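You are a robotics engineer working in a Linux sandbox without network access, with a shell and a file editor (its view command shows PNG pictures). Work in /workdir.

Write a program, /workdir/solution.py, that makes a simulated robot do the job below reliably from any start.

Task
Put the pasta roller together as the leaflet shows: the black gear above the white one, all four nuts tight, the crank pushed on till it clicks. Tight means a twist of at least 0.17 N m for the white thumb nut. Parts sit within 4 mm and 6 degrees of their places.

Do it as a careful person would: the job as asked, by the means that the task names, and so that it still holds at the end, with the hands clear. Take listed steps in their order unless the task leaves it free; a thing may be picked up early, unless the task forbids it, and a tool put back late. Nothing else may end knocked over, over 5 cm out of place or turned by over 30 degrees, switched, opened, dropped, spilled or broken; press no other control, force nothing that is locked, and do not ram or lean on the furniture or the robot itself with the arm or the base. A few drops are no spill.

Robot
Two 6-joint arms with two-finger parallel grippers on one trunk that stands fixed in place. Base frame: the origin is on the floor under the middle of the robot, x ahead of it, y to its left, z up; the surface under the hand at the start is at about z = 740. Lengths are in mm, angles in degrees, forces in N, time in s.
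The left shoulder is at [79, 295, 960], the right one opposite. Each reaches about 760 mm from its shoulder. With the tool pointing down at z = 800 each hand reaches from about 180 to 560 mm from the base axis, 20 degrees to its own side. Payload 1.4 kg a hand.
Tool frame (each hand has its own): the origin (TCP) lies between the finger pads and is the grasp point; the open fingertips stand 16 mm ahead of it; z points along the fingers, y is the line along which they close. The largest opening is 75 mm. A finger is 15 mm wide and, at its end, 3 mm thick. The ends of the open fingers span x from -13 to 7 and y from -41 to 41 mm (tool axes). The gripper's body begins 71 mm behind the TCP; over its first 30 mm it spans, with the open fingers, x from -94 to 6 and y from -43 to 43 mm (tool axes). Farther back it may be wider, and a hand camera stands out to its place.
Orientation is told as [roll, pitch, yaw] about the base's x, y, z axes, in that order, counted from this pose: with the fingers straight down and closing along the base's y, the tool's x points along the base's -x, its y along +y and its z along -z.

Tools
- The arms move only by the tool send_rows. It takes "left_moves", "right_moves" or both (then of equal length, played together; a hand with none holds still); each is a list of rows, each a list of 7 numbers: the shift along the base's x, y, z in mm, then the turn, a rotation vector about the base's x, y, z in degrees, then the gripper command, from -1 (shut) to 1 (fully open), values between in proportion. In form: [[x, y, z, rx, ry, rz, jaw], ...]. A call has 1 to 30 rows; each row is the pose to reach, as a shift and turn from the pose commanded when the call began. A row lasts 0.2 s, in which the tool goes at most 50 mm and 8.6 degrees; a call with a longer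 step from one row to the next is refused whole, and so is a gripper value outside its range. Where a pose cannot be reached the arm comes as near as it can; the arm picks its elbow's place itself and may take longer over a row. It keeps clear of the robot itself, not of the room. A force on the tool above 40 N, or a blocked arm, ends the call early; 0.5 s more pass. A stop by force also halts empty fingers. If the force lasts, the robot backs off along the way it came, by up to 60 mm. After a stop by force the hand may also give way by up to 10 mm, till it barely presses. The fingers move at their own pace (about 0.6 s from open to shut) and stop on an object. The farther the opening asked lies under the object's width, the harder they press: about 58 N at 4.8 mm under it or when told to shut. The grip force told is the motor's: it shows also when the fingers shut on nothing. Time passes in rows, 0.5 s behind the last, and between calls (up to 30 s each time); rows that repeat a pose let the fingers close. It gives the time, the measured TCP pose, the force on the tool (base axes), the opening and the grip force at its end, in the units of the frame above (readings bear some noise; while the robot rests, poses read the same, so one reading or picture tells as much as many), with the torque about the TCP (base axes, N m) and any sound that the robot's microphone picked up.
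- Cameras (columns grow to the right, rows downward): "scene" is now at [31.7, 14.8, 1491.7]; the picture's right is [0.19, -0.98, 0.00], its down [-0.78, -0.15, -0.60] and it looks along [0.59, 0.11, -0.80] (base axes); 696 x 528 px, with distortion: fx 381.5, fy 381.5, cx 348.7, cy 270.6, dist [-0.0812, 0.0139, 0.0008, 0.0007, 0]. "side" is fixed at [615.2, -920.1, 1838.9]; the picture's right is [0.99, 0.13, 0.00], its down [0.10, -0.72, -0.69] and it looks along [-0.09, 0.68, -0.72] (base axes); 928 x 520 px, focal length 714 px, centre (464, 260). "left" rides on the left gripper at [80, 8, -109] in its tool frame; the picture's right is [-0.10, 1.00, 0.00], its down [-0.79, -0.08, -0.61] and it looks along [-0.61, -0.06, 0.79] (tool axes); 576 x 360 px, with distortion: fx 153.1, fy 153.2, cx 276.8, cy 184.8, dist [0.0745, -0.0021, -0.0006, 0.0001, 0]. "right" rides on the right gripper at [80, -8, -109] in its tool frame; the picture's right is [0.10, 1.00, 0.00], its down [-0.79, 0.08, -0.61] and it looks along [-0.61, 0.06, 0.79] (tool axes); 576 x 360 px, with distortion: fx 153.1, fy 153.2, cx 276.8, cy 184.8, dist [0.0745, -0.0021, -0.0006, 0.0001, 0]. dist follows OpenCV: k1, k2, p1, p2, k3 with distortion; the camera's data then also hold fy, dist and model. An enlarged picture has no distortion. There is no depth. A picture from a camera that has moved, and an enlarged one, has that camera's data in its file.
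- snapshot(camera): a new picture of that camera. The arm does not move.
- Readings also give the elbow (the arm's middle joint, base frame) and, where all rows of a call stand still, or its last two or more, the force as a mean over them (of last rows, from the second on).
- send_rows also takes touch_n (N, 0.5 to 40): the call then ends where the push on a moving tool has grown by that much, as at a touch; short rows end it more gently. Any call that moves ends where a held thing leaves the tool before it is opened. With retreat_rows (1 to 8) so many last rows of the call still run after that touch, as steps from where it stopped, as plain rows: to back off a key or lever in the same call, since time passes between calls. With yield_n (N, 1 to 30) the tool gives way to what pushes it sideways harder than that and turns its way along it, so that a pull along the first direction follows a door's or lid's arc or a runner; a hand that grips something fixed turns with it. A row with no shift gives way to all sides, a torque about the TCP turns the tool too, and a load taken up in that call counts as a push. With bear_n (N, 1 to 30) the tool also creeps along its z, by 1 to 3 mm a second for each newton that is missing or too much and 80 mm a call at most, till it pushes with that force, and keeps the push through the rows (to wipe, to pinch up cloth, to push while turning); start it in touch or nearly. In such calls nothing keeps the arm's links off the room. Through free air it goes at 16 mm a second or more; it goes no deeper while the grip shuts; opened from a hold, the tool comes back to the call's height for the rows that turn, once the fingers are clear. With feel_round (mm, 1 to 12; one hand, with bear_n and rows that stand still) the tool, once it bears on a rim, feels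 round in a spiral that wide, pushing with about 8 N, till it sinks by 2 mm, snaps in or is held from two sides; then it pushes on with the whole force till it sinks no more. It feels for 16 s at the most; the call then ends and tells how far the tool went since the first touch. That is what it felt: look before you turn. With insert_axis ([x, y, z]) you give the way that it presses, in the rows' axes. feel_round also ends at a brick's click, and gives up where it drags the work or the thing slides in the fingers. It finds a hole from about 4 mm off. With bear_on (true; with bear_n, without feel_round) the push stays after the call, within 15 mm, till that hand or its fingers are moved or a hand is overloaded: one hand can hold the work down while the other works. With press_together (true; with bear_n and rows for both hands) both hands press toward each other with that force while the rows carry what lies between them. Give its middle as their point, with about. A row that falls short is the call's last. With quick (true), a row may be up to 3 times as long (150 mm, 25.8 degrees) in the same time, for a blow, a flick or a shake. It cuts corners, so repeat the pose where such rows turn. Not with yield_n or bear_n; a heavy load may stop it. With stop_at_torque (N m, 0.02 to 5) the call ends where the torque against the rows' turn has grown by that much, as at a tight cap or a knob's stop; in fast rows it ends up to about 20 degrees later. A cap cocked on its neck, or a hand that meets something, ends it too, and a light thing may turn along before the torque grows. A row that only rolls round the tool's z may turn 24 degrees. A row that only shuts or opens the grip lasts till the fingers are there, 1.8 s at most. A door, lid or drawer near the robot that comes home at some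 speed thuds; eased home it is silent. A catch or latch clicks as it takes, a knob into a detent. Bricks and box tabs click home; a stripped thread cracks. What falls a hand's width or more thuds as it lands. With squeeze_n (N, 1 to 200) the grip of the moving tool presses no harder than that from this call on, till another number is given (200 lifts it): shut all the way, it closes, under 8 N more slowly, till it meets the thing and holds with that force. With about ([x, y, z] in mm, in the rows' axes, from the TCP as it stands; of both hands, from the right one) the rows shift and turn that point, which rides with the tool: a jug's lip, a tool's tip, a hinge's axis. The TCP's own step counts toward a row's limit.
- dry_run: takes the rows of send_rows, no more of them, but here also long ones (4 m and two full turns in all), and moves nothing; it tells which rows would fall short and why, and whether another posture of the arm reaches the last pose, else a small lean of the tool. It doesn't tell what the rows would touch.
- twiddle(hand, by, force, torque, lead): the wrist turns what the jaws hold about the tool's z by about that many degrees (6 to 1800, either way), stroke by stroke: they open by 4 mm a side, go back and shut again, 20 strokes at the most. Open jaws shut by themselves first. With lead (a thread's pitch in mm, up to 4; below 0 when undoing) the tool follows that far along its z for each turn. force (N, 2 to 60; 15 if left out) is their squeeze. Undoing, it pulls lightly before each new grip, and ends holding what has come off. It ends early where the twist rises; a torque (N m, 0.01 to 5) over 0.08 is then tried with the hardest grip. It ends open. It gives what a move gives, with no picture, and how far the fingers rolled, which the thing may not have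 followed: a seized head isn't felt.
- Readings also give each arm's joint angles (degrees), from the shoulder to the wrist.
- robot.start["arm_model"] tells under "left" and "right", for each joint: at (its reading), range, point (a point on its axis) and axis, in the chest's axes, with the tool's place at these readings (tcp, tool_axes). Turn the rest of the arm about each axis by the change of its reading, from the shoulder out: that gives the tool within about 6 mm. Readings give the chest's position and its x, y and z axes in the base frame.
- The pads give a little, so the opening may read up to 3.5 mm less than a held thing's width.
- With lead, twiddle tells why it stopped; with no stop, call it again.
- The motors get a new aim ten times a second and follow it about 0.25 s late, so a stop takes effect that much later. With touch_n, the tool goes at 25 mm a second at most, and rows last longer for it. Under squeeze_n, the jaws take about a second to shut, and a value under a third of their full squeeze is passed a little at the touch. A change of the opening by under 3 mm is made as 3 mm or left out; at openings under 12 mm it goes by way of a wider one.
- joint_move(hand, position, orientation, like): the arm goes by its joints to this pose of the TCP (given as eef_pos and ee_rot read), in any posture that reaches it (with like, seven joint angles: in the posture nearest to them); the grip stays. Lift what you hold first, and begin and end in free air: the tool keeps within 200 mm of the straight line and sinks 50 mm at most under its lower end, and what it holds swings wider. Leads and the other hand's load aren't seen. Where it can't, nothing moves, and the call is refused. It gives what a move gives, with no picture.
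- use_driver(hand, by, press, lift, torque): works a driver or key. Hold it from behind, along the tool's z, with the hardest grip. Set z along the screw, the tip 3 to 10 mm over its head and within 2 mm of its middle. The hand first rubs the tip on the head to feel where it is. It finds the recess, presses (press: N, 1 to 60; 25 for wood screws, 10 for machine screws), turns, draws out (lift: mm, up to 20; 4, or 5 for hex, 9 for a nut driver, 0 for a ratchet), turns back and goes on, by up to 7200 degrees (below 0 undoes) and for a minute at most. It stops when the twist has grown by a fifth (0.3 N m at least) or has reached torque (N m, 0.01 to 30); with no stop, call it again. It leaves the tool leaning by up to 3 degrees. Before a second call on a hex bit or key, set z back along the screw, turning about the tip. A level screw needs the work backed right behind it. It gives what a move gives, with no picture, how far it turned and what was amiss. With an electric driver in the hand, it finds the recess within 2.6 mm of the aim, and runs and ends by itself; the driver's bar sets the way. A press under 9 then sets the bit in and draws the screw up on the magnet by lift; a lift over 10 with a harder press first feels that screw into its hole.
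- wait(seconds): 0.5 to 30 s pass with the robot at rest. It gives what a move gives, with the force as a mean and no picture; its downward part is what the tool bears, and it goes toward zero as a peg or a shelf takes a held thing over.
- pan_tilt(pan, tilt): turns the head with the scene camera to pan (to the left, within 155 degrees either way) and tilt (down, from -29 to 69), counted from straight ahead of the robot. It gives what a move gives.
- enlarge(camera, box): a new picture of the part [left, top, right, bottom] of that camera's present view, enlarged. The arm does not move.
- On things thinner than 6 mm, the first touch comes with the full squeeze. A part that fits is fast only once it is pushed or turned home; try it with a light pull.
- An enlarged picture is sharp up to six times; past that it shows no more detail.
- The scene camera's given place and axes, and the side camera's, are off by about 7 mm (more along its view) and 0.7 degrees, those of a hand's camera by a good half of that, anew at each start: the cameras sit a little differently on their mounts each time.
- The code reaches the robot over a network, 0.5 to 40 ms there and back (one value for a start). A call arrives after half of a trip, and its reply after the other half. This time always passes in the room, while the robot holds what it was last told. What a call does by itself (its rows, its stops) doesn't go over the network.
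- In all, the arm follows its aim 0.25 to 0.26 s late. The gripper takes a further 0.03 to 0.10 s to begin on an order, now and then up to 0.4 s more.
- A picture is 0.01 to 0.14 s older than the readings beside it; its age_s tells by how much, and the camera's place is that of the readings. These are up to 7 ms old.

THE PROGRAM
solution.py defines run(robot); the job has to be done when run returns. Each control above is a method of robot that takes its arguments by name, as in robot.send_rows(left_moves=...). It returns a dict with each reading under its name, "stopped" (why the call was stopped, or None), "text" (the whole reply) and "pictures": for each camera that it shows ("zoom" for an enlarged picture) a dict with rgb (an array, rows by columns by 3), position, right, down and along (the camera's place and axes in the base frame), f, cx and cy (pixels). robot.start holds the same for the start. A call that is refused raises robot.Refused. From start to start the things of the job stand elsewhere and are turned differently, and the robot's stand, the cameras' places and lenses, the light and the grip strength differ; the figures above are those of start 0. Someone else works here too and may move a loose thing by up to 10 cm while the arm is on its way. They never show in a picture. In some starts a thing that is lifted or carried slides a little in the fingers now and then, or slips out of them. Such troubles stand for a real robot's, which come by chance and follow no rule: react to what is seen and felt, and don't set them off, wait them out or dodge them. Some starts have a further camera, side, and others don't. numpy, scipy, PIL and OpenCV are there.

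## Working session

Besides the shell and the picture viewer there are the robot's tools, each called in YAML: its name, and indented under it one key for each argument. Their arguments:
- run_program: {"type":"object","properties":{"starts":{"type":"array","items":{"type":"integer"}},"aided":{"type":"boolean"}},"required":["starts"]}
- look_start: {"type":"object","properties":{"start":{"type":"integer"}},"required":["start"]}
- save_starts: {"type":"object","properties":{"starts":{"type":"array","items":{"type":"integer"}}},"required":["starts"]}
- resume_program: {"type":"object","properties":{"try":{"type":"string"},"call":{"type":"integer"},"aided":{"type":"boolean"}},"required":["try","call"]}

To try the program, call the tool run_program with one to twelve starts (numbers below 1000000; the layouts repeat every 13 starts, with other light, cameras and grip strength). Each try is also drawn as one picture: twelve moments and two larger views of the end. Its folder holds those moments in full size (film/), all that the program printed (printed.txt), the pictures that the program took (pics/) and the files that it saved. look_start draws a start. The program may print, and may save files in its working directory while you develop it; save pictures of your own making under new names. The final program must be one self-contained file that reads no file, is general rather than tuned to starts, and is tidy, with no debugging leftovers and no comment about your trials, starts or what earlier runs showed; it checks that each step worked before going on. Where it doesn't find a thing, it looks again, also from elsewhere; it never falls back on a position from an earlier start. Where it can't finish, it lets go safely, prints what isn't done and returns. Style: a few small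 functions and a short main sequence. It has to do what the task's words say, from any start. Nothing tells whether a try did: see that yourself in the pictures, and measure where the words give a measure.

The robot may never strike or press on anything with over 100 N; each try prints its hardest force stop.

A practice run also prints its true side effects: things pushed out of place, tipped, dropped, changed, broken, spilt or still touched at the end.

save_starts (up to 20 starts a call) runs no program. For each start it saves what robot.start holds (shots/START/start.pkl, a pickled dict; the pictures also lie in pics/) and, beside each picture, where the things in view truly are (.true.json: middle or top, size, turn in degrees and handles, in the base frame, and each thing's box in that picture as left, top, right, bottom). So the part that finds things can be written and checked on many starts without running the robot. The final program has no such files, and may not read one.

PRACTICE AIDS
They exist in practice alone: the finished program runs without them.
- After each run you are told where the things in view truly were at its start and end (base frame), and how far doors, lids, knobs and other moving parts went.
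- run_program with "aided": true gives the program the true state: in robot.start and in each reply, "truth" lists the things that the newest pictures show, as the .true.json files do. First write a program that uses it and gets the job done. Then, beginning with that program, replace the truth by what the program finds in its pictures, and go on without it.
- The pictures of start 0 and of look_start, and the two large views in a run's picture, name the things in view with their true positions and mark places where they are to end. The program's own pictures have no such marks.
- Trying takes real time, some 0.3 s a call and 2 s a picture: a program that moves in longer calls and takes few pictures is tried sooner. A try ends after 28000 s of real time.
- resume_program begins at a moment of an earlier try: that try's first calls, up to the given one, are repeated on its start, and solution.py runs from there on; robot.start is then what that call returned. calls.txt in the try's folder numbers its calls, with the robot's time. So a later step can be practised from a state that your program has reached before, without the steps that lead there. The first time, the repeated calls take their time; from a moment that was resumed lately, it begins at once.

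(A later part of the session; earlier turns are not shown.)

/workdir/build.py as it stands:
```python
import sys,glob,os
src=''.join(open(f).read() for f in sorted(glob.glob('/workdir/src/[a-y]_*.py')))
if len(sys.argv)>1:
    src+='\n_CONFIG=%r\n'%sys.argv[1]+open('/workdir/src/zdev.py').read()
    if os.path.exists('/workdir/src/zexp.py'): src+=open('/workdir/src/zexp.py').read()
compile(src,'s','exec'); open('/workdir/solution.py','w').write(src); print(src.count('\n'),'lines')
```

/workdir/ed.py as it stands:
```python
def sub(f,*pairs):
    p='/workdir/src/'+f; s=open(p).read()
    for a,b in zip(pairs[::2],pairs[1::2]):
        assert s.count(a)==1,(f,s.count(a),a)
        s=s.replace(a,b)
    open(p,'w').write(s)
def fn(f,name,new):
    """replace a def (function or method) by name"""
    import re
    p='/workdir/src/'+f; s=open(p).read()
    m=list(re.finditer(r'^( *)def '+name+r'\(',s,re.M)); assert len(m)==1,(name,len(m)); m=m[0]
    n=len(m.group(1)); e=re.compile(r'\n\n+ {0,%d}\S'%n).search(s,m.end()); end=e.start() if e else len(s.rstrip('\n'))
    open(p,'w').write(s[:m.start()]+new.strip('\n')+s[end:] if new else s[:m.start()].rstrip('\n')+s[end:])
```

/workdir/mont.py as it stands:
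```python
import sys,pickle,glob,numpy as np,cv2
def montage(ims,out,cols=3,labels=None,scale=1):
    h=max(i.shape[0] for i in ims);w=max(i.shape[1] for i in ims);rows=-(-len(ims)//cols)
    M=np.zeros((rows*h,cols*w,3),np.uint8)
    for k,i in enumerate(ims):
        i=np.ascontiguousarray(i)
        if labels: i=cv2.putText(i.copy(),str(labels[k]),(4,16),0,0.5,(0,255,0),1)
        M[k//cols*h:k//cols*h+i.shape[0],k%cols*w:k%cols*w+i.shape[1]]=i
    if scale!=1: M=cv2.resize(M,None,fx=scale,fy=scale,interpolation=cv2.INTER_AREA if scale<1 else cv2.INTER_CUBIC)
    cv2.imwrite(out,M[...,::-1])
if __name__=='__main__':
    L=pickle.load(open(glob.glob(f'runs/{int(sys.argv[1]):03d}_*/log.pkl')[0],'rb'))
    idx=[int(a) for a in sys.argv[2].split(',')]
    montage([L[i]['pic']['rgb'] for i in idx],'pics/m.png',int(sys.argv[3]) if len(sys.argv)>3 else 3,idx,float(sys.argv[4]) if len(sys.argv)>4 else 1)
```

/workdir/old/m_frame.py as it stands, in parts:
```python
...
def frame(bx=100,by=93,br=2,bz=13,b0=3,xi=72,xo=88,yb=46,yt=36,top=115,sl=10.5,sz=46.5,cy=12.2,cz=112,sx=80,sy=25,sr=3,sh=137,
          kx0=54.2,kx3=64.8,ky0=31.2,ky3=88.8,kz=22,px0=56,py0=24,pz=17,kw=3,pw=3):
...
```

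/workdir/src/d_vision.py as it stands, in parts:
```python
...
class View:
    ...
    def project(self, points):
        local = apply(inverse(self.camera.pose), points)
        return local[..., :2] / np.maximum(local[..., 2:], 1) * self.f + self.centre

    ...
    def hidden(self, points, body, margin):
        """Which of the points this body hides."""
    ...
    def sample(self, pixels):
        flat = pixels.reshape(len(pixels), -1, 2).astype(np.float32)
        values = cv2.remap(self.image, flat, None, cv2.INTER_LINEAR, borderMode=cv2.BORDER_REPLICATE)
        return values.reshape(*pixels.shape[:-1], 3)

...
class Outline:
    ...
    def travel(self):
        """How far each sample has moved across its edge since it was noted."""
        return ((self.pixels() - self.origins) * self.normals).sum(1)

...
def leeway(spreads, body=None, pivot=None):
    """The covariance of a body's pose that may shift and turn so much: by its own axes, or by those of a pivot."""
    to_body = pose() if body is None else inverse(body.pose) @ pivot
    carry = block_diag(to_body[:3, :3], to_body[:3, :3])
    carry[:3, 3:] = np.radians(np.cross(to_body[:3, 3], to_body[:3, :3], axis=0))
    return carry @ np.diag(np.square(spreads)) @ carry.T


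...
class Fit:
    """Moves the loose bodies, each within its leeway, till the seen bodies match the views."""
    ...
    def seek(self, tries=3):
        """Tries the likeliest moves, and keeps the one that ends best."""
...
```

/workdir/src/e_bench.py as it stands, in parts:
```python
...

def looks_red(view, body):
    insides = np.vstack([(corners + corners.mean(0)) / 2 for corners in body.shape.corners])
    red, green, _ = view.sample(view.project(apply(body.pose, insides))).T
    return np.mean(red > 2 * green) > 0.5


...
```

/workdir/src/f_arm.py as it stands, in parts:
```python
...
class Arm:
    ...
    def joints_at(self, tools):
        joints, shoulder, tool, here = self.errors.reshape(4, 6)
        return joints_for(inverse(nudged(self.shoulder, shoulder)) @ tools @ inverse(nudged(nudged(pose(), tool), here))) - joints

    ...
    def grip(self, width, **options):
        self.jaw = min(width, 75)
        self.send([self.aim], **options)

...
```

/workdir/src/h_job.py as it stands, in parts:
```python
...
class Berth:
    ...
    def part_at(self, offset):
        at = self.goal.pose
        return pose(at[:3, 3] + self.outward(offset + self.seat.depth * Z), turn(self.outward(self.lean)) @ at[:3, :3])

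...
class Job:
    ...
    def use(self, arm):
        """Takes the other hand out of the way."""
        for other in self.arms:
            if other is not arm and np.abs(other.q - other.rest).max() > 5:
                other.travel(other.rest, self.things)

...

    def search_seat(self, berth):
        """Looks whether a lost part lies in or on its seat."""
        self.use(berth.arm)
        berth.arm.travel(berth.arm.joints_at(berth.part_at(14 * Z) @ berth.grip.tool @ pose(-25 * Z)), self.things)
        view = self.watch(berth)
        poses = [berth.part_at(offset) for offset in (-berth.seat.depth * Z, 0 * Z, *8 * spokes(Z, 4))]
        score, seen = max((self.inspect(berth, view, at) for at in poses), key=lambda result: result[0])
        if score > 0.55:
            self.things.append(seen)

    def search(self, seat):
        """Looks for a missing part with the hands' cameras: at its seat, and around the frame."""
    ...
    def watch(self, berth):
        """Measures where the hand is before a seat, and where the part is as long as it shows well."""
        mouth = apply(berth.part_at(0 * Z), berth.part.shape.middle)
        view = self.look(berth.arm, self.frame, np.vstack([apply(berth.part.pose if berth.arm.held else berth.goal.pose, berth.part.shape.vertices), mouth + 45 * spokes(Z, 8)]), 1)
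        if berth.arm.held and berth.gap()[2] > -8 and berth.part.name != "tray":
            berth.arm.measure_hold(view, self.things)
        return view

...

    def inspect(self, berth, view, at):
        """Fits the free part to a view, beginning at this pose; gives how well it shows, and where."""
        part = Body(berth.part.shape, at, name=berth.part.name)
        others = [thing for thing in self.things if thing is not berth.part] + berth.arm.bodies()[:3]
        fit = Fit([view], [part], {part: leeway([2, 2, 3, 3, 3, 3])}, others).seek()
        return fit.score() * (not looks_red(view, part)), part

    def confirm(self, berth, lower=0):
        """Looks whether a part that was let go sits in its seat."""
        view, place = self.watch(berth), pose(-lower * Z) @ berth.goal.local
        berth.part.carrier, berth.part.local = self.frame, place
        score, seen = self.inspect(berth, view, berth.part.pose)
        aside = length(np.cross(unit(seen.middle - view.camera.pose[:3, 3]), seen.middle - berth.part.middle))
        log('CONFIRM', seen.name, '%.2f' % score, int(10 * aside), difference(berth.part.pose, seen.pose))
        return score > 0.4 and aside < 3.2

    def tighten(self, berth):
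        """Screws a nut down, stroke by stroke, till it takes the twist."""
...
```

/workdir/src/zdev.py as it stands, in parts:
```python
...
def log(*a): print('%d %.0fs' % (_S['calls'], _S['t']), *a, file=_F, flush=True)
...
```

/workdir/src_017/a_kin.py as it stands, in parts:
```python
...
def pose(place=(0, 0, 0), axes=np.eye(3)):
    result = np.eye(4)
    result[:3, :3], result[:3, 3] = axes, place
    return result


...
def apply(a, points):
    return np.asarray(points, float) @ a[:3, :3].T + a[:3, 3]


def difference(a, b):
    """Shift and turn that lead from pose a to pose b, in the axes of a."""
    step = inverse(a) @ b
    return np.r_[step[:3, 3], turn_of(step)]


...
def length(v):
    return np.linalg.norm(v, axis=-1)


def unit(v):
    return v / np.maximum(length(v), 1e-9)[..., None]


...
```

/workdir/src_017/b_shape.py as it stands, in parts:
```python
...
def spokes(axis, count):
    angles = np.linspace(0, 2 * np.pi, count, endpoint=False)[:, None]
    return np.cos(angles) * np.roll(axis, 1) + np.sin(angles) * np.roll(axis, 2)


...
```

```bash
cd /workdir && grep -h "CONFIRM block" runs/018_start13/log.txt runs/018_start22/log.txt runs/018_start14/log.txt; cat vm.py
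```

```text
470 1290s CONFIRM block 0.79 163 [ 5.36  0.35 -1.56  0.3  -3.74  0.03]
503 1353s CONFIRM block 0.60 98 [ 1.71 -0.44  0.   -0.01  2.72  0.11]
543 1426s CONFIRM block 0.74 157 [ 0.01 -0.35 -0.31  0.44 -0.19  0.47]
561 1456s CONFIRM block 0.66 206 [-0.33  0.49 -1.25 -0.44  0.14 -0.24]
210 340s CONFIRM block 0.83 179 [ 0.38  0.38  1.27 -0.12 -0.56  0.01]
226 367s CONFIRM block 0.83 114 [ 4.29 -0.43 -2.93  0.44  0.04  2.36]
265 431s CONFIRM block 0.75 203 [0.07 0.5  0.19 0.87 0.12 0.33]
282 459s CONFIRM block 0.75 288 [-0.24  1.67  0.13  1.47  0.3   0.58]
267 399s CONFIRM block 0.81 111 [ 0.22 -0.23  0.33  0.11  0.16 -0.01]
285 430s CONFIRM block 0.74 125 [-0.12 -0.07 -0.51  0.16 -0.76  0.08]
329 507s CONFIRM block 0.76 161 [ 0.3   0.54  2.12 -0.56 -0.48  0.3 ]
345 535s CONFIRM block 0.63 213 [ 0.    0.06  0.35 -1.77 -0.48 -0.24]
import sys,glob,cv2
from mont import montage
# vm.py run start:call,call start:call ... [cols]
ims=[];L=[];cols=3;sc=1
for a in sys.argv[2:]:
    if a[0]=='x': sc=float(a[1:]); continue
    if ':' not in a: cols=int(a); continue
    s,c=a.split(':'); d='runs/%03d_start%s/v/'%(int(sys.argv[1]),s)
    al=sorted(int(f.split('/')[-1][:-4]) for f in glob.glob(d+'*.jpg'))
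    for k in (al if not c else c.split(',')):
        k=int(k); k=al[k] if k<0 else min(al,key=lambda x:abs(x-k))
        ims.append(cv2.imread(d+'%d.jpg'%k)[...,::-1]); L.append(f'{s}:{k}')
montage(ims,'pics/m.png',cols,L,sc)
```

```bash
cd /workdir && python vm.py 18 13:470,503 22:210,226 14:267,285 3
```

```text
(no output)
```

View /workdir/pics/m.png

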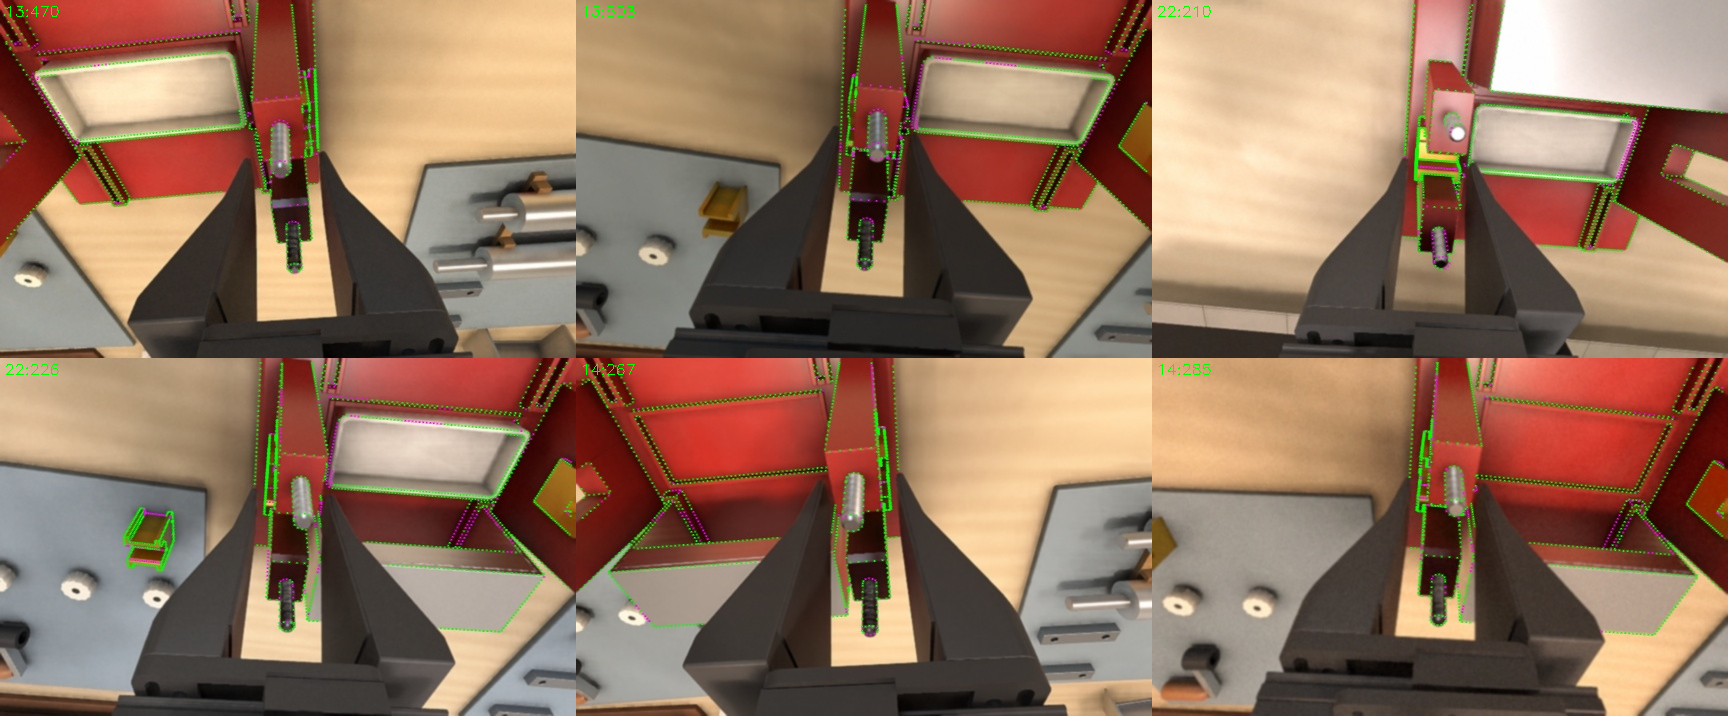

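```bash
cd /workdir && python - <<'E'
from ed import *
fn('e_bench.py','looks_red','''
def looks_red(view, body, others=()):
    insides = apply(body.pose, np.vstack([(corners + corners.mean(0)) / 2 for corners in body.shape.corners]))
    red, green, _ = view.sample(view.project(insides)).T
    shown = ~np.any([view.hidden(insides, other, 0) for other in others], axis=0)
    return np.sum(np.sign(red - 2 * green) * shown) > 0
''')
fn('h_job.py','search_seat','''
    def search_seat(self, berth):
        """Looks whether a lost part lies in or on its seat."""
        view = self.view_seat(berth)
        poses = [berth.part_at(offset) for offset in (-berth.seat.depth * Z, 0 * Z, *8 * spokes(Z, 4))]
        sightings = [self.inspect(berth, view, at) for at in poses]
        for score, seen in sorted(sightings, key=lambda sighting: -sighting[0]):
            if score > 0.55 and not looks_red(view, seen, [self.frame]):
                self.things.append(seen)
                return
''')
sub('h_job.py','''    def inspect(self, berth, view, at):''','''    def view_seat(self, berth):
        """Looks at a seat with the empty hand, from so far aside that the posts do not hide it."""
        aside = self.frame.pose[:3, :3] @ (-0.7 * berth.seat.depth * np.sign(berth.seat.place[0]), 0, 32)
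        self.use(berth.arm)
        berth.arm.travel(berth.arm.joints_at(pose(aside) @ berth.part_at(0 * Z) @ berth.grip.tool), self.things)
        return self.watch(berth)

    def inspect(self, berth, view, at):''',
'''        fit = Fit([view], [part], {part: leeway([2, 2, 3, 3, 3, 3])}, others).seek()
        return fit.score() * (not looks_red(view, part)), part
''','''        return Fit([view], [part], {part: leeway([2, 2, 3, 3, 3, 3])}, others).seek().score(), part
''')
fn('h_job.py','confirm','''
    def confirm(self, berth, lower=0):
        """Looks whether a part that was let go sits in its seat."""
        berth.part.carrier, berth.part.local = self.frame, pose(-lower * Z) @ berth.goal.local
        view = self.view_seat(berth)
        score, seen = self.inspect(berth, view, berth.part.pose)
        aside = length(np.cross(unit(seen.middle - view.camera.pose[:3, 3]), seen.middle - berth.part.middle))
        log('CONFIRM', seen.name, '%.2f' % score, int(10 * aside), difference(berth.part.pose, seen.pose), looks_red(view, seen, [self.frame]))
        return score > 0.4 and aside < 3.5
''')
E
python build.py && python mock.py 4 && python mock.py 5 0.01; cat dev.py | head -40
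```

```text
1556 lines
calls 639 pics 80 time 994
  SB random
  SB random
  SB random
  SB random
  SB random
  SB random
  SB random
  SB random
  SB random
  SB random
  SB the crank does not show where it was
calls 839 pics 88 time 1289
import pickle,glob,time,json,os,sys
for f in sorted(glob.glob('/workdir/src/[a-y]_*.py')): exec(compile(open(f).read(),f,'exec'))
from mont import montage
np.set_printoptions(precision=2,suppress=True,linewidth=170)
def rd(r,h): return pose(r[h+'_eef_pos'], Rotation.from_euler('xyz',r[h+'_ee_rot'],degrees=True).as_matrix()@DOWN)
def load(n,s='*'): return pickle.load(open(glob.glob(f'/workdir/runs/{n:03d}_start{s}/log.pkl')[0],'rb'))
def draw(view,outs,scale=1):
    im=cv2.resize(view.image.astype(np.uint8),None,fx=scale,fy=scale,interpolation=cv2.INTER_CUBIC)
    for o in outs:
        if o.view is not view or not len(o.points): continue
        o.search(4); g,w=o.match(1.0)
        for p,k in zip(o.pixels(),w):
            cv2.circle(im,tuple(np.round(((p+0.5)*scale-0.5)*16).astype(int)),int(10*max(1,scale*.8)),(0,255,0) if k>0.4 else (255,0,255),-1,cv2.LINE_AA,4)
    return im
def truth_bodies(things):
    out=[]
    for t in things:
        n=t['name']; c=np.array(t['centre']); y=t['yaw']
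        k=[k for k,w in (('frame','frame'),('tray','tray'),('feed table','feed'),('block','block'),('white roller','white-g'),('black roller','black-g'),('bridge','bridge'),('nut','nut'),('crank','crank')) if w in n][0]
        if 'roller' in k: T=pose(c,turn((y-90)*Z))@pose([5 if k[0]=='w' else -4,0,0])
        else: T=pose([c[0],c[1],t['foot_top_z'][0]],turn(y*Z))
        out.append(Body(KINDS[k].shape,T,name=k))
    return out
def start_truth(s):
    T={}
    for f in glob.glob(f'/workdir/shots/{s%13}/pics/*.true.json'):
        for t in json.load(open(f))['things']: T[(t['name'],tuple(t['centre']))]=t
    return truth_bodies(T.values())
```

```bash
cd /workdir && python build.py '{"fits":1,"skip":1,"steps":{"14":[0,1,2,3,4,5,6,"park"],"18":[0,1,2,3,4,"park"],"13":[0,1,3,4,5,6,"park"],"15":[0,1,2,3,4,11,12,"park"]}}'
```

```text
1682 lines
```

run_program:
  starts: [14,18,13,15]

```text
start 14: the program ran to its end; ended at 397 s after 229 calls; force stops 0; side effects: none; picture: runs/019_start14/film.png
truly, at the start (base frame, mm): red roller frame middle [535.0, 151.0, 808.0], turned -74.0 degrees; white-geared roller middle [434.0, 436.0, 770.0], turned 0.0 degrees; feed table middle [580.0, 490.0, 785.0], turned -90.0 degrees; bridge plate middle [580.0, 355.0, 753.0], turned 0.0 degrees; black-geared roller middle [504.0, 426.0, 770.0], turned 0.0 degrees; feed table middle [668.0, 490.0, 785.0], turned -90.0 degrees; bridge plate middle [660.0, 355.0, 753.0], turned 0.0 degrees; brass bearing block middle [427.0, -78.0, 765.0], turned -86.0 degrees; brass bearing block middle [431.0, -144.0, 765.0], turned -86.0 degrees; brass bearing block middle [435.0, -210.0, 765.0], turned -86.0 degrees; brass bearing block middle [439.0, -276.0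, 765.0], turned -86.0 degrees; flour tray middle [589.0, -107.0, 758.0], turned -86.0 degrees; white thumb nut middle [494.0, -74.0, 756.0], turned 94.0 degrees; white thumb nut middle [498.0, -140.0, 756.0], turned 94.0 degrees; white thumb nut middle [502.0, -206.0, 756.0], turned 94.0 degrees; white thumb nut middle [506.0, -271.0, 756.0], turned 94.0 degrees
truly, at the end (base frame, mm): red roller frame middle [332.0, 80.0, 808.0], turned -88.0 degrees; white-geared roller middle [434.0, 436.0, 770.0], turned 0.0 degrees; feed table middle [392.0, 82.0, 789.0], turned 91.0 degrees; bridge plate middle [580.0, 355.0, 753.0], turned 0.0 degrees; black-geared roller middle [504.0, 426.0, 770.0], turned 0.0 degrees; feed table middle [271.0, 77.0, 789.0], turned -89.0 degrees; bridge plate middle [660.0, 355.0, 753.0], turned 0.0 degrees; brass bearing block middle [330.0, 160.0, 802.0], turned -87.0 degrees; brass bearing block middle [334.0, -1.0, 802.0], turned -89.0 degrees; brass bearing block middle [435.0, -210.0, 765.0], turned -86.0 degrees; brass bearing block middle [439.0, -276.0, 765.0], turned -86.0 degrees; flour tray middle [332.0, 79.0, 764.0], turned 92.0 degrees; white thumb nut middle [494.0, -74.0, 756.0], turned 94.0 degrees; white thumb nut middle [498.0, -140.0, 756.0], turned 94.0 degrees; white thumb nut middle [502.0, -206.0, 756.0], turned 94.0 degrees; white thumb nut middle [506.0, -271.0, 756.0], turned 94.0 degrees

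start 18: the program ran to its end; ended at 310 s after 185 calls; force stops 0; side effects: none; picture: runs/019_start18/film.png
truly, at the start (base frame, mm): red roller frame middle [538.0, 92.0, 808.0], turned -77.0 degrees; white-geared roller middle [440.0, 429.0, 770.0], turned -2.0 degrees; feed table middle [588.0, 478.0, 785.0], turned -92.0 degrees; bridge plate middle [582.0, 343.0, 753.0], turned -2.0 degrees; black-geared roller middle [510.0, 417.0, 770.0], turned -2.0 degrees; feed table middle [676.0, 474.0, 785.0], turned -92.0 degrees; bridge plate middle [662.0, 339.0, 753.0], turned -2.0 degrees; brass bearing block middle [438.0, -90.0, 765.0], turned -89.0 degrees; brass bearing block middle [440.0, -156.0, 765.0], turned -89.0 degrees; brass bearing block middle [442.0, -222.0, 765.0], turned -89.0 degrees; brass bearing block middle [443.0, -288.0, 765.0], turned -89.0 degrees; flour tray middle [599.0, -125.0, 758.0], turned -89.0 degrees; white thumb nut middle [505.0, -89.0, 756.0], turned 91.0 degrees; white thumb nut middle [507.0, -155.0, 756.0], turned 91.0 degrees; white thumb nut middle [509.0, -221.0, 756.0], turned 91.0 degrees; white thumb nut middle [510.0, -286.0, 756.0], turned 91.0 degrees
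truly, at the end (base frame, mm): red roller frame middle [337.0, 85.0, 808.0], turned -93.0 degrees; white-geared roller middle [440.0, 429.0, 770.0], turned -2.0 degrees; feed table middle [397.0, 82.0, 789.0], turned 87.0 degrees; bridge plate middle [582.0, 343.0, 753.0], turned -2.0 degrees; black-geared roller middle [510.0, 417.0, 770.0], turned -2.0 degrees; feed table middle [277.0, 89.0, 789.0], turned -93.0 degrees; bridge plate middle [662.0, 339.0, 753.0], turned -2.0 degrees; brass bearing block middle [438.0, -91.0, 765.0], turned -88.0 degrees; brass bearing block middle [440.0, -157.0, 765.0], turned -88.0 degrees; brass bearing block middle [441.0, -223.0, 765.0], turned -88.0 degrees; brass bearing block middle [443.0, -289.0, 765.0], turned -88.0 degrees; flour tray middle [337.0, 84.0, 762.0], turned 87.0 degrees; white thumb nut middle [505.0, -89.0, 756.0], turned 92.0 degrees; white thumb nut middle [507.0, -155.0, 756.0], turned 92.0 degrees; white thumb nut middle [508.0, -221.0, 756.0], turned 92.0 degrees; white thumb nut middle [510.0, -287.0, 756.0], turned 92.0 degrees

start 13: the program ran to its end; ended at 356 s after 198 calls; force stops 0; side effects: none; picture: runs/019_start13/film.png
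truly, at the start (base frame, mm): red roller frame middle [521.0, 111.0, 808.0], turned -108.0 degrees; white-geared roller middle [437.0, 423.0, 770.0], turned 2.0 degrees; feed table middle [581.0, 483.0, 785.0], turned -88.0 degrees; bridge plate middle [586.0, 348.0, 753.0], turned 2.0 degrees; black-geared roller middle [508.0, 416.0, 770.0], turned 2.0 degrees; feed table middle [669.0, 486.0, 785.0], turned -88.0 degrees; bridge plate middle [666.0, 351.0, 753.0], turned 2.0 degrees; brass bearing block middle [449.0, -86.0, 765.0], turned -92.0 degrees; brass bearing block middle [447.0, -152.0, 765.0], turned -92.0 degrees; brass bearing block middle [445.0, -218.0, 765.0], turned -92.0 degrees; brass bearing block middle [443.0, -284.0, 765.0], turned -92.0 degrees; flour tray middle [608.0, -130.0, 758.0], turned -92.0 degrees; white thumb nut middle [516.0, -88.0, 756.0], turned 88.0 degrees; white thumb nut middle [514.0, -154.0, 756.0], turned 88.0 degrees; white thumb nut middle [512.0, -220.0, 756.0], turned 88.0 degrees; white thumb nut middle [510.0, -286.0, 756.0], turned 88.0 degrees
truly, at the end (base frame, mm): red roller frame middle [334.0, 87.0, 808.0], turned -86.0 degrees; white-geared roller middle [437.0, 423.0, 770.0], turned 2.0 degrees; feed table middle [394.0, 92.0, 789.0], turned 94.0 degrees; bridge plate middle [586.0, 348.0, 753.0], turned 2.0 degrees; black-geared roller middle [508.0, 416.0, 770.0], turned 2.0 degrees; feed table middle [274.0, 84.0, 789.0], turned 94.0 degrees; bridge plate middle [666.0, 351.0, 753.0], turned 2.0 degrees; brass bearing block middle [449.0, -86.0, 765.0], turned -92.0 degrees; brass bearing block middle [447.0, -152.0, 765.0], turned -92.0 degrees; brass bearing block middle [339.0, 7.0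, 802.0], turned -86.0 degrees; brass bearing block middle [328.0, 168.0, 802.0], turned 94.0 degrees; flour tray middle [608.0, -130.0, 758.0], turned -92.0 degrees; white thumb nut middle [516.0, -88.0, 756.0], turned 88.0 degrees; white thumb nut middle [514.0, -154.0, 756.0], turned 88.0 degrees; white thumb nut middle [512.0, -220.0, 756.0], turned 88.0 degrees; white thumb nut middle [510.0, -286.0, 756.0], turned 88.0 degrees

start 15: the program ran to its end; ended at 425 s after 253 calls; force stops 0; side effects: none; picture: runs/019_start15/film.png
truly, at the start (base frame, mm): red roller frame middle [535.0, 105.0, 808.0], turned -68.0 degrees; white-geared roller middle [425.0, 419.0, 770.0], turned -2.0 degrees; feed table middle [573.0, 468.0, 785.0], turned -92.0 degrees; bridge plate middle [568.0, 333.0, 753.0], turned -2.0 degrees; black-geared roller middle [495.0, 407.0, 770.0], turned -2.0 degrees; feed table middle [661.0, 465.0, 785.0], turned -92.0 degrees; bridge plate middle [648.0, 330.0, 753.0], turned -2.0 degrees; brass bearing block middle [435.0, -91.0, 765.0], turned -90.0 degrees; brass bearing block middle [435.0, -157.0, 765.0], turned -90.0 degrees; brass bearing block middle [435.0, -223.0, 765.0], turned -90.0 degrees; brass bearing block middle [435.0, -289.0, 765.0], turned -90.0 degrees; flour tray middle [595.0, -130.0, 758.0], turned -90.0 degrees; white thumb nut middle [502.0, -91.0, 756.0], turned 90.0 degrees; white thumb nut middle [502.0, -157.0, 756.0], turned 90.0 degrees; white thumb nut middle [502.0, -223.0, 756.0], turned 90.0 degrees; white thumb nut middle [502.0, -289.0, 756.0], turned 90.0 degrees
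truly, at the end (base frame, mm): red roller frame middle [340.0, 84.0, 808.0], turned -92.0 degrees; white-geared roller middle [425.0, 419.0, 770.0], turned -2.0 degrees; feed table middle [399.0, 82.0, 789.0], turned -92.0 degrees; bridge plate middle [343.0, 165.0, 859.0], turned 88.0 degrees; black-geared roller middle [495.0, 407.0, 770.0], turned -2.0 degrees; feed table middle [280.0, 86.0, 789.0], turned 88.0 degrees; bridge plate middle [336.0, 5.0, 859.0], turned 88.0 degrees; brass bearing block middle [434.0, -93.0, 765.0], turned -90.0 degrees; brass bearing block middle [434.0, -159.0, 765.0], turned -90.0 degrees; brass bearing block middle [435.0, -225.0, 765.0], turned -90.0 degrees; brass bearing block middle [435.0, -291.0, 765.0], turned -90.0 degrees; flour tray middle [339.0, 84.0, 762.0], turned 87.0 degrees; white thumb nut middle [501.0, -93.0, 756.0], turned 90.0 degrees; white thumb nut middle [501.0, -159.0, 756.0], turned 90.0 degrees; white thumb nut middle [502.0, -225.0, 756.0], turned 90.0 degrees; white thumb nut middle [502.0, -291.0, 756.0], turned 90.0 degrees
```

```bash
cd /workdir; ./sm 19; grep -h CONFIRM runs/019_*/log.txt; grep -n "STEP" runs/019_start14/log.txt
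```

```text
== 13
== 14
== 15
[1@44] 64 96s SETBACK stopped in row 17 (left hand): the arm was blocked
[4@140] 143 238s SETBACK the feed table does not show where it was
== 18
105 177s CONFIRM feed table 0.84 2 [ 0.69 -0.6  -1.12 -0.47 -0.21  0.11] False
138 242s CONFIRM feed table 0.82 4 [ 0.3   0.2  -1.04 -0.03 -0.25  0.28] False
172 313s CONFIRM block 0.57 13 [-2.76  0.52 -0.8   0.9   4.24  1.93] False
190 345s CONFIRM block 0.60 4 [-0.03  0.18  0.56 -0.49 -0.78  0.31] False
108 180s CONFIRM tray 0.91 20 [ 1.7   0.15  1.63  0.15 -1.93  0.54] False
144 242s CONFIRM feed table 0.92 0 [ 0.6   0.1  -0.29  0.21 -0.15 -0.48] False
182 316s CONFIRM feed table 0.80 5 [-1.42  0.28 -1.26 -0.11  0.08  0.04] False
203 356s CONFIRM block 0.66 4 [-0.72  0.31  1.08  0.11  0.82  0.19] False
221 386s CONFIRM block 0.67 2 [ 0.56  0.59  1.78 -0.72 -1.27  0.68] False
121 196s CONFIRM tray 0.84 4 [-0.3  -0.18 -0.36  0.2   0.81 -0.35] False
140 231s CONFIRM feed table 0.83 3 [ 0.43 -0.05 -0.06 -0.23 -0.14 -0.19] False
202 335s CONFIRM feed table 0.81 6 [-0.06  1.19 -0.21  0.8   0.14  0.38] False
220 366s CONFIRM bridge 0.86 6 [0.02 0.42 2.41 0.17 0.31 0.26] False
245 413s CONFIRM bridge 0.69 2 [-0.4  -0.47 -1.22 -1.83  3.34  0.39] False
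124 191s CONFIRM tray 0.82 4 [ 0.59  0.37 -0.29  0.36  0.58 -0.25] False
145 234s CONFIRM feed table 0.88 3 [ 1.22  0.16 -0.44  0.07 -0.14 -0.1 ] False
177 297s CONFIRM feed table 0.83 8 [ 0.72 -0.58 -0.61 -0.61 -0.28  0.05] False
5:10 10s STEP 0
30:33 49s STEP 1
61:71 110s STEP 2
103:108 180s STEP 3
160:144 242s STEP 4
209:182 316s STEP 5
239:203 356s STEP 6
263:221 386s STEP park
```

```bash
cd /workdir && ./lg 19 14 72 108; ./lg 19 15 140 202 'grip|GAP'
```

```text
72 117s go r 19 [571 -154 807] err [-1.4 -1.7 -1.3] w 16.9 F [2 0 1] M 0.0
74 118s fit right tray f484 score 0.67/0.66 [2.63 -0.05 1.23 0.12 0.36 -0.01] [-1.44 0.49 -0.03 0.01 0 0.22]
75 120s go r 8 [587 -155 771] err [-0.1 1.1 -0.9] w 16.9 F [-7 -1 1] M -0.05
76 121s grip r 0 2.2 57.1
77 128s go r 28 [336 -72 777] err [-1.2 -1.1 -0.5] w 2.2 F [0 0 1] M 0.02
78 129s go r 6 [336 -72 761] err [-5.1 -2.8 0.6] w 2.2 F [-2 -1 5] M 0.04
81 133s go r 4 [338 -86 790] err [-1.2 1.5 -1.6] w 10.1 F [-1 -0 -2] M -0.04
83 134s fit right tray f477 score 0.53/0.53 [-1.48 -2.61 0.01 0 -0 -2.03]
83 134s fit right tray f477 score 0.77/0.77 [-0.29 0.11 -0.7 0.51 -0.43 -0.14] [-0.04 -1.71 -0 0 -0 2.03]
83 134s plan tray [284 -99 750] 'left' 46 [-35  0  25.5] [-0. 0. -1] 'q' [-62. 53. 73. 53. 2. -91] 'to' [329. 85. 754] [-41. 31. 111. 37. 2. -50] cost 7
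84 139s go r 23 [204 -463 1007] err [-2.4 -0.5 -0.7] w 10.1 F [1 0 -2] M 0.04
85 146s go l 26 [314 -81 796] err [-2.5 0.7 -1.9] w 68.8 F [0 -1 2] M 0.01
87 147s fit left tray f361 score 0.74/0.62 [-2.7 -2.7 1.57 0.59 0.22 -0.01] [1.98 -0.63 0 0 -0 0.2]
88 149s go l 7 [312 -81 766] err [-1.3 2.4 -3.6] w 68.8 F [-2 3 2] M -0.03
89 151s go l 8 [313 -83 768] err [-1.9 2.7 -2.6] w 68.8 F [0 0 1] M 0.02
90 152s grip l 0 44.6 56.9
91 154s go l 5 [312 -80 786] err [0.7 0.2 -0.7] w 44.6 F [0 -1 -3] M -0.01
93 155s fit left tray f350 score 0.54/0.54 [1.38 -0.91 0.48 -0.19 -0.66 0.77]
93 155s fit left tray f350 score 0.56/0.56 [2.66 -1.17 0.28 -0.9 0.02 0.9]
94 161s go l 26 [330 122 798] err [-0.1 -0.4 -0.2] w 44.6 F [0 -1 1] M 0.01
96 162s fit left frame f348 score 0.73/0.73 [-1.3 0.06 0.4 -0.28 -0.41 -0.05] [-0.6 0.03 0 -0 0 -0.09]
96 162s GAP [1.85 0.53 13.58] [0.38 -0.17 0.78]
97 163s go l 5 [335 117 790] err [-0.3 -0.6 -1] w 44.6 F [-2 2 1] M 0.04
97 163s GAP [5.49 4.79 5.91] [-0.04 0.09 0.1]
98 165s go l 5 [335 117 780] err [-0.1 -0.9 2.9] w 44.6 F [-0 1 4] M -0.01
98 165s GAP [5.97 4.79 0.08] [-0.21 -0.24 0]
99 167s go l 8 [333 118 779] err [0.3 -0.5 3.1] w 44.6 F [2 -2 2] M 0.02
99 167s GAP [5.27 5.61 -0.04] [4.38 -2.28 0.15]
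100 170s go l 10 [325 126 779] err [0.4 1.2 0.8] w 44.6 F [4 -4 2] M 0.05
100 170s GAP [-4.3 -2.3 -2.25] [3.98 -2.35 0.4]
101 172s go l 7 [327 124 777] err [-0.4 2.3 2.3] w 44.6 F [-1 2 4] M 0.03
101 172s GAP [-4.33 -2.31 -4.63] [-0.3 -0.12 0.29]
102 172s go l 1 [327 126 779] err [1.8 -0.8 -0.5] w 44.6 F [-3 2 6] M 0.06
102 172s GAP [1.04 1.79 -4.52] [-0.02 -0.41 0.09]
105 176s go l 4 [329 125 799] err [-1.2 1.6 -0] w 51.8 F [1 0 -2] M 0.01
106 179s go l 13 [328 121 815] err [-0.5 1.6 -0.6] w 51.8 F [-1 -1 2] M -0.01
108 180s fit left frame f370 score 0.79/0.74 [0.16 -0.1 0.19 -0.06 -0.05 -0.03] [0.1 0.05 0 -0 0 -0.06]
108 180s fit left tray f370 score 0.91/0.91 [1.7 0.15 1.63 0.15 -1.93 0.54]
108 180s CONFIRM tray 0.91 20 [1.7 0.15 1.63 0.15 -1.93 0.54] False
108 180s CK 3
108 180s STEP 3
108 180s plan feed table [578 497 785] 'left' 50 [25. 0. 66] [0.74 0  -0.67] 'q' [11. 71. 36. 61. 50. 70] 'to' [389. 87. 754] [-25. 26. 118. 9. -40. -56] cost 75
140 231s fit left frame f301 score 0.73/0.75 [0.09 0.06 -0.39 0.13 -0.05 0.04] [0.09 -0.04 -0 0 0 0.06]
140 231s fit left feed table f301 score 0.83/0.83 [0.43 -0.05 -0.06 -0.23 -0.14 -0.19]
140 231s CONFIRM feed table 0.83 3 [0.43 -0.05 -0.06 -0.23 -0.14 -0.19] False
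140 231s CK 4
140 231s STEP 4
140 231s plan feed table [662 464 785] 'left' 50 [-25. 0. 66] [0.3  -0.21 -0.93] 'q' [5. 73. 33. 53. 17. -105] 'to' [310. 500. 740] [17. 16. 137. 12. 21. -85] cost 66
141 237s go l 13 [651 424 860] err [-1.2 -2.7 -4.8] w 73.5 F [-12 -1 -2] M -0.01
143 238s fit left feed table f275 score 0.13/0.33 [-5.02 -6 -1.59 0.61 -0.59 -0.11] [-2.14 -0.31 -0 -0 0 -0.65]
143 238s SETBACK the feed table does not show where it was
146 244s go l 17 [222 440 1010] err [0 0.2 2.2] w 73.5 F [4 2 2] M -0.04
149 247s go r 4 [214 -457 1012] err [0.9 -0.6 1.4] w 52.7 F [0 -2 2] M 0.0
156 247s found feed table
167 247s found feed table [659 482 785 0 0 92 51]
167 247s plan feed table [659 482 785] 'left' 50 [-25. 0. 66] [0.1  -0.31 -0.95] 'q' [10. 66. 43. 45. 5. -104] 'to' [310. 500. 740] [22. 19. 129. 15. 17. -58] cost 69
168 272s go l 17 [645 451 861] err [3.4 -1.6 -2.9] w 73.5 F [-6 -0 -0] M 0.03
170 273s fit left feed table f273 score 0.49/0.63 [-1.4 -1.63 -1.69 -0.56 0.3 0.34] [0.64 -3.38 -0 0 -0 -1.57]
171 275s go l 9 [663 458 814] err [0.7 -2.4 -4.5] w 73.5 F [-11 -2 0] M 0.03
172 278s go l 8 [662 459 817] err [4.9 -0.8 0.8] w 73.5 F [0 0 0] M -0.08
173 280s go l 9 [659 458 814] err [1.2 0.3 -1.7] w 73.5 F [-7 -1 0] M 0.01
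175 287s go l 24 [330 490 819] err [-1 -0.9 -0.6] w 52.1 F [1 -0 0] M -0.03
176 289s go l 7 [331 488 804] err [-6.6 0.7 4.4] w 52.1 F [0 -2 8] M 0.21
179 293s go l 5 [322 474 852] err [-1.4 2.4 -1.2] w 58.9 F [1 0 -3] M -0.02
181 294s fit left feed table f275 score 0.41/0.41 [5.51 -4.23 0.01 -0 -0 -2.4]
181 294s fit left feed table f275 score 0.53/0.66 [0.57 3.7 -3.06 0.02 0.11 -0.23] [1.39 -3.89 -0.01 -0 -0 -1.03]
181 294s plan feed table [301 512 777] 'left' 50 [-25. 0. 66] [-0. 0. -1] 'q' [47. 20. 123. 31. 1. 95] 'to' [281. 83. 754] [-50. 19. 121. 34. 0. -46] cost 1
182 301s go l 28 [323 499 844] err [-1.8 -0.9 -0.6] w 74.1 F [-1 -1 1] M -0.02
184 302s fit left feed table f306 score 0.71/0.71 [0.41 -3.38 0.81 0.29 -0.08 0.04] [0.1 2.63 0 0 0 0.28]
185 304s go l 8 [321 496 806] err [-2 -0.2 -1.7] w 74.1 F [1 0 2] M 0.04
186 306s go l 8 [322 496 807] err [-0.4 -0.3 0.9] w 74.1 F [-0 0 2] M -0.01
187 308s go l 8 [321 496 806] err [-1.7 -0.1 -0.8] w 74.1 F [1 -0 1] M 0.05
190 320s go l 43 [283 107 841] err [-2.8 -2 -1.4] w 49.3 F [1 0 -1] M 0.04
192 321s fit left frame f276 score 0.59/0.71 [0.7 0.6 0.15 -0.18 -0.12 0.03] [0.37 -0.36 0 -0 0 0.11]
192 321s fit left feed table f276 score 0.66/0.66 [0.01 0.36 0.92 0.55 0.14 -0.1]
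192 321s fit left feed table f276 score 0.65/0.65 [0.05 0.34 0.73 0.51 0.17 -0.11]
193 324s go l 7 [282 107 831] err [-0.5 0.7 -2] w 49.3 F [-1 -0 2] M -0.02
194 325s go l 5 [282 107 823] err [-1.4 2 3.3] w 49.3 F [-2 1 4] M -0.01
195 327s go l 6 [283 105 824] err [-0.5 0.6 -5.9] w 49.3 F [-2 3 -0] M 0.03
196 328s go l 2 [282 107 817] err [-0.4 0.3 0.2] w 49.3 F [2 -2 3] M 0.0
199 332s go l 5 [282 108 853] err [0.1 1.4 -0.1] w 56.4 F [-1 -0 -2] M 0.02
200 334s go l 11 [282 108 860] err [-0.7 0.6 0.4] w 56.4 F [0 1 1] M 0.0
202 335s fit left frame f309 score 0.64/0.73 [0.18 -0.14 -0.15 -0.14 -0.09 -0.01] [0.14 0.11 -0 -0 0 -0]
202 335s fit left feed table f309 score 0.81/0.81 [-0.06 1.19 -0.21 0.8 0.14 0.38]
202 335s CONFIRM feed table 0.81 6 [-0.06 1.19 -0.21 0.8 0.14 0.38] False
202 335s CK 5
202 335s STEP 11
202 335s plan bridge [569 332 753] 'left' 18 [0  0  17.6] [0. 0. -1] 'q' [-2. 60. 63. 51. 1. -94] 'to' [344. 161. 855] [-25. 19. 107. 48. 0. 19] cost 10
```

```bash
cd /workdir && python vm.py 19 15:124,143,170,181,184,192 3; ./lg 19 15 121 135 'GAP'
```

```text
121 196s fit left frame f363 score 0.69/0.69 [0.25 -0.09 0.05 -0.17 -0 -0.02] [0.15 0.04 0 -0 0 -0.04]
121 196s fit left tray f363 score 0.84/0.84 [-0.3 -0.18 -0.36 0.2 0.81 -0.35]
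121 196s CONFIRM tray 0.84 4 [-0.3 -0.18 -0.36 0.2 0.81 -0.35] False
121 196s CK 3
121 196s STEP 3
121 196s plan feed table [574 467 785] 'left' 50 [0. 0. 78] [-0. 0. -1] 'q' [14. 61. 46. 66. 1. -110] 'to' [400. 80. 754] [-40. 38. 88. 48. 1. -56] cost 18
122 202s go l 23 [574 467 856] err [-4.6 0.2 -10.2] w 73.8 F [-8 -2 -1] M 0.0
124 203s fit left feed table f289 score 0.75/0.70 [-2.23 -6.57 2.07 -0.05 0.28 0.27] [0.54 -0.35 -0.01 -0 -0 -0.21]
125 206s go l 8 [575 468 826] err [-0.8 -0.7 -4] w 73.8 F [8 2 0] M 0.01
126 208s go l 8 [575 468 829] err [-1.4 -0.9 -2.5] w 73.8 F [6 1 0] M 0.02
127 209s grip l 0 49.6 57.8
128 215s go l 26 [403 81 861] err [-0.9 -1.2 -2.2] w 49.6 F [1 -0 1] M 0.02
130 216s fit left frame f276 score 0.77/0.79 [1.2 0.32 -0.27 0.14 0.02 0.06] [0.67 -0.18 -0 0 0 0.01]
130 216s fit left feed table f276 score 0.74/0.74 [0.66 0.29 5.53 -0.01 -0.02 0.04]
130 216s fit left feed table f276 score 0.74/0.74 [0.68 0.25 5.57 -0.06 -0.02 0.03]
131 219s go l 9 [400 78 845] err [-1.2 0.1 -1.5] w 49.6 F [-0 0 1] M -0.01
132 221s go l 8 [402 78 845] err [-0.7 -0.1 -1.2] w 49.6 F [0 0 -0] M 0.03
133 223s go l 5 [401 78 837] err [-0.4 0.2 -2.6] w 49.6 F [-1 -0 1] M -0.04
134 224s go l 3 [401 78 832] err [-1.4 0.5 -1.6] w 49.6 F [-1 0 5] M -0.01
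```

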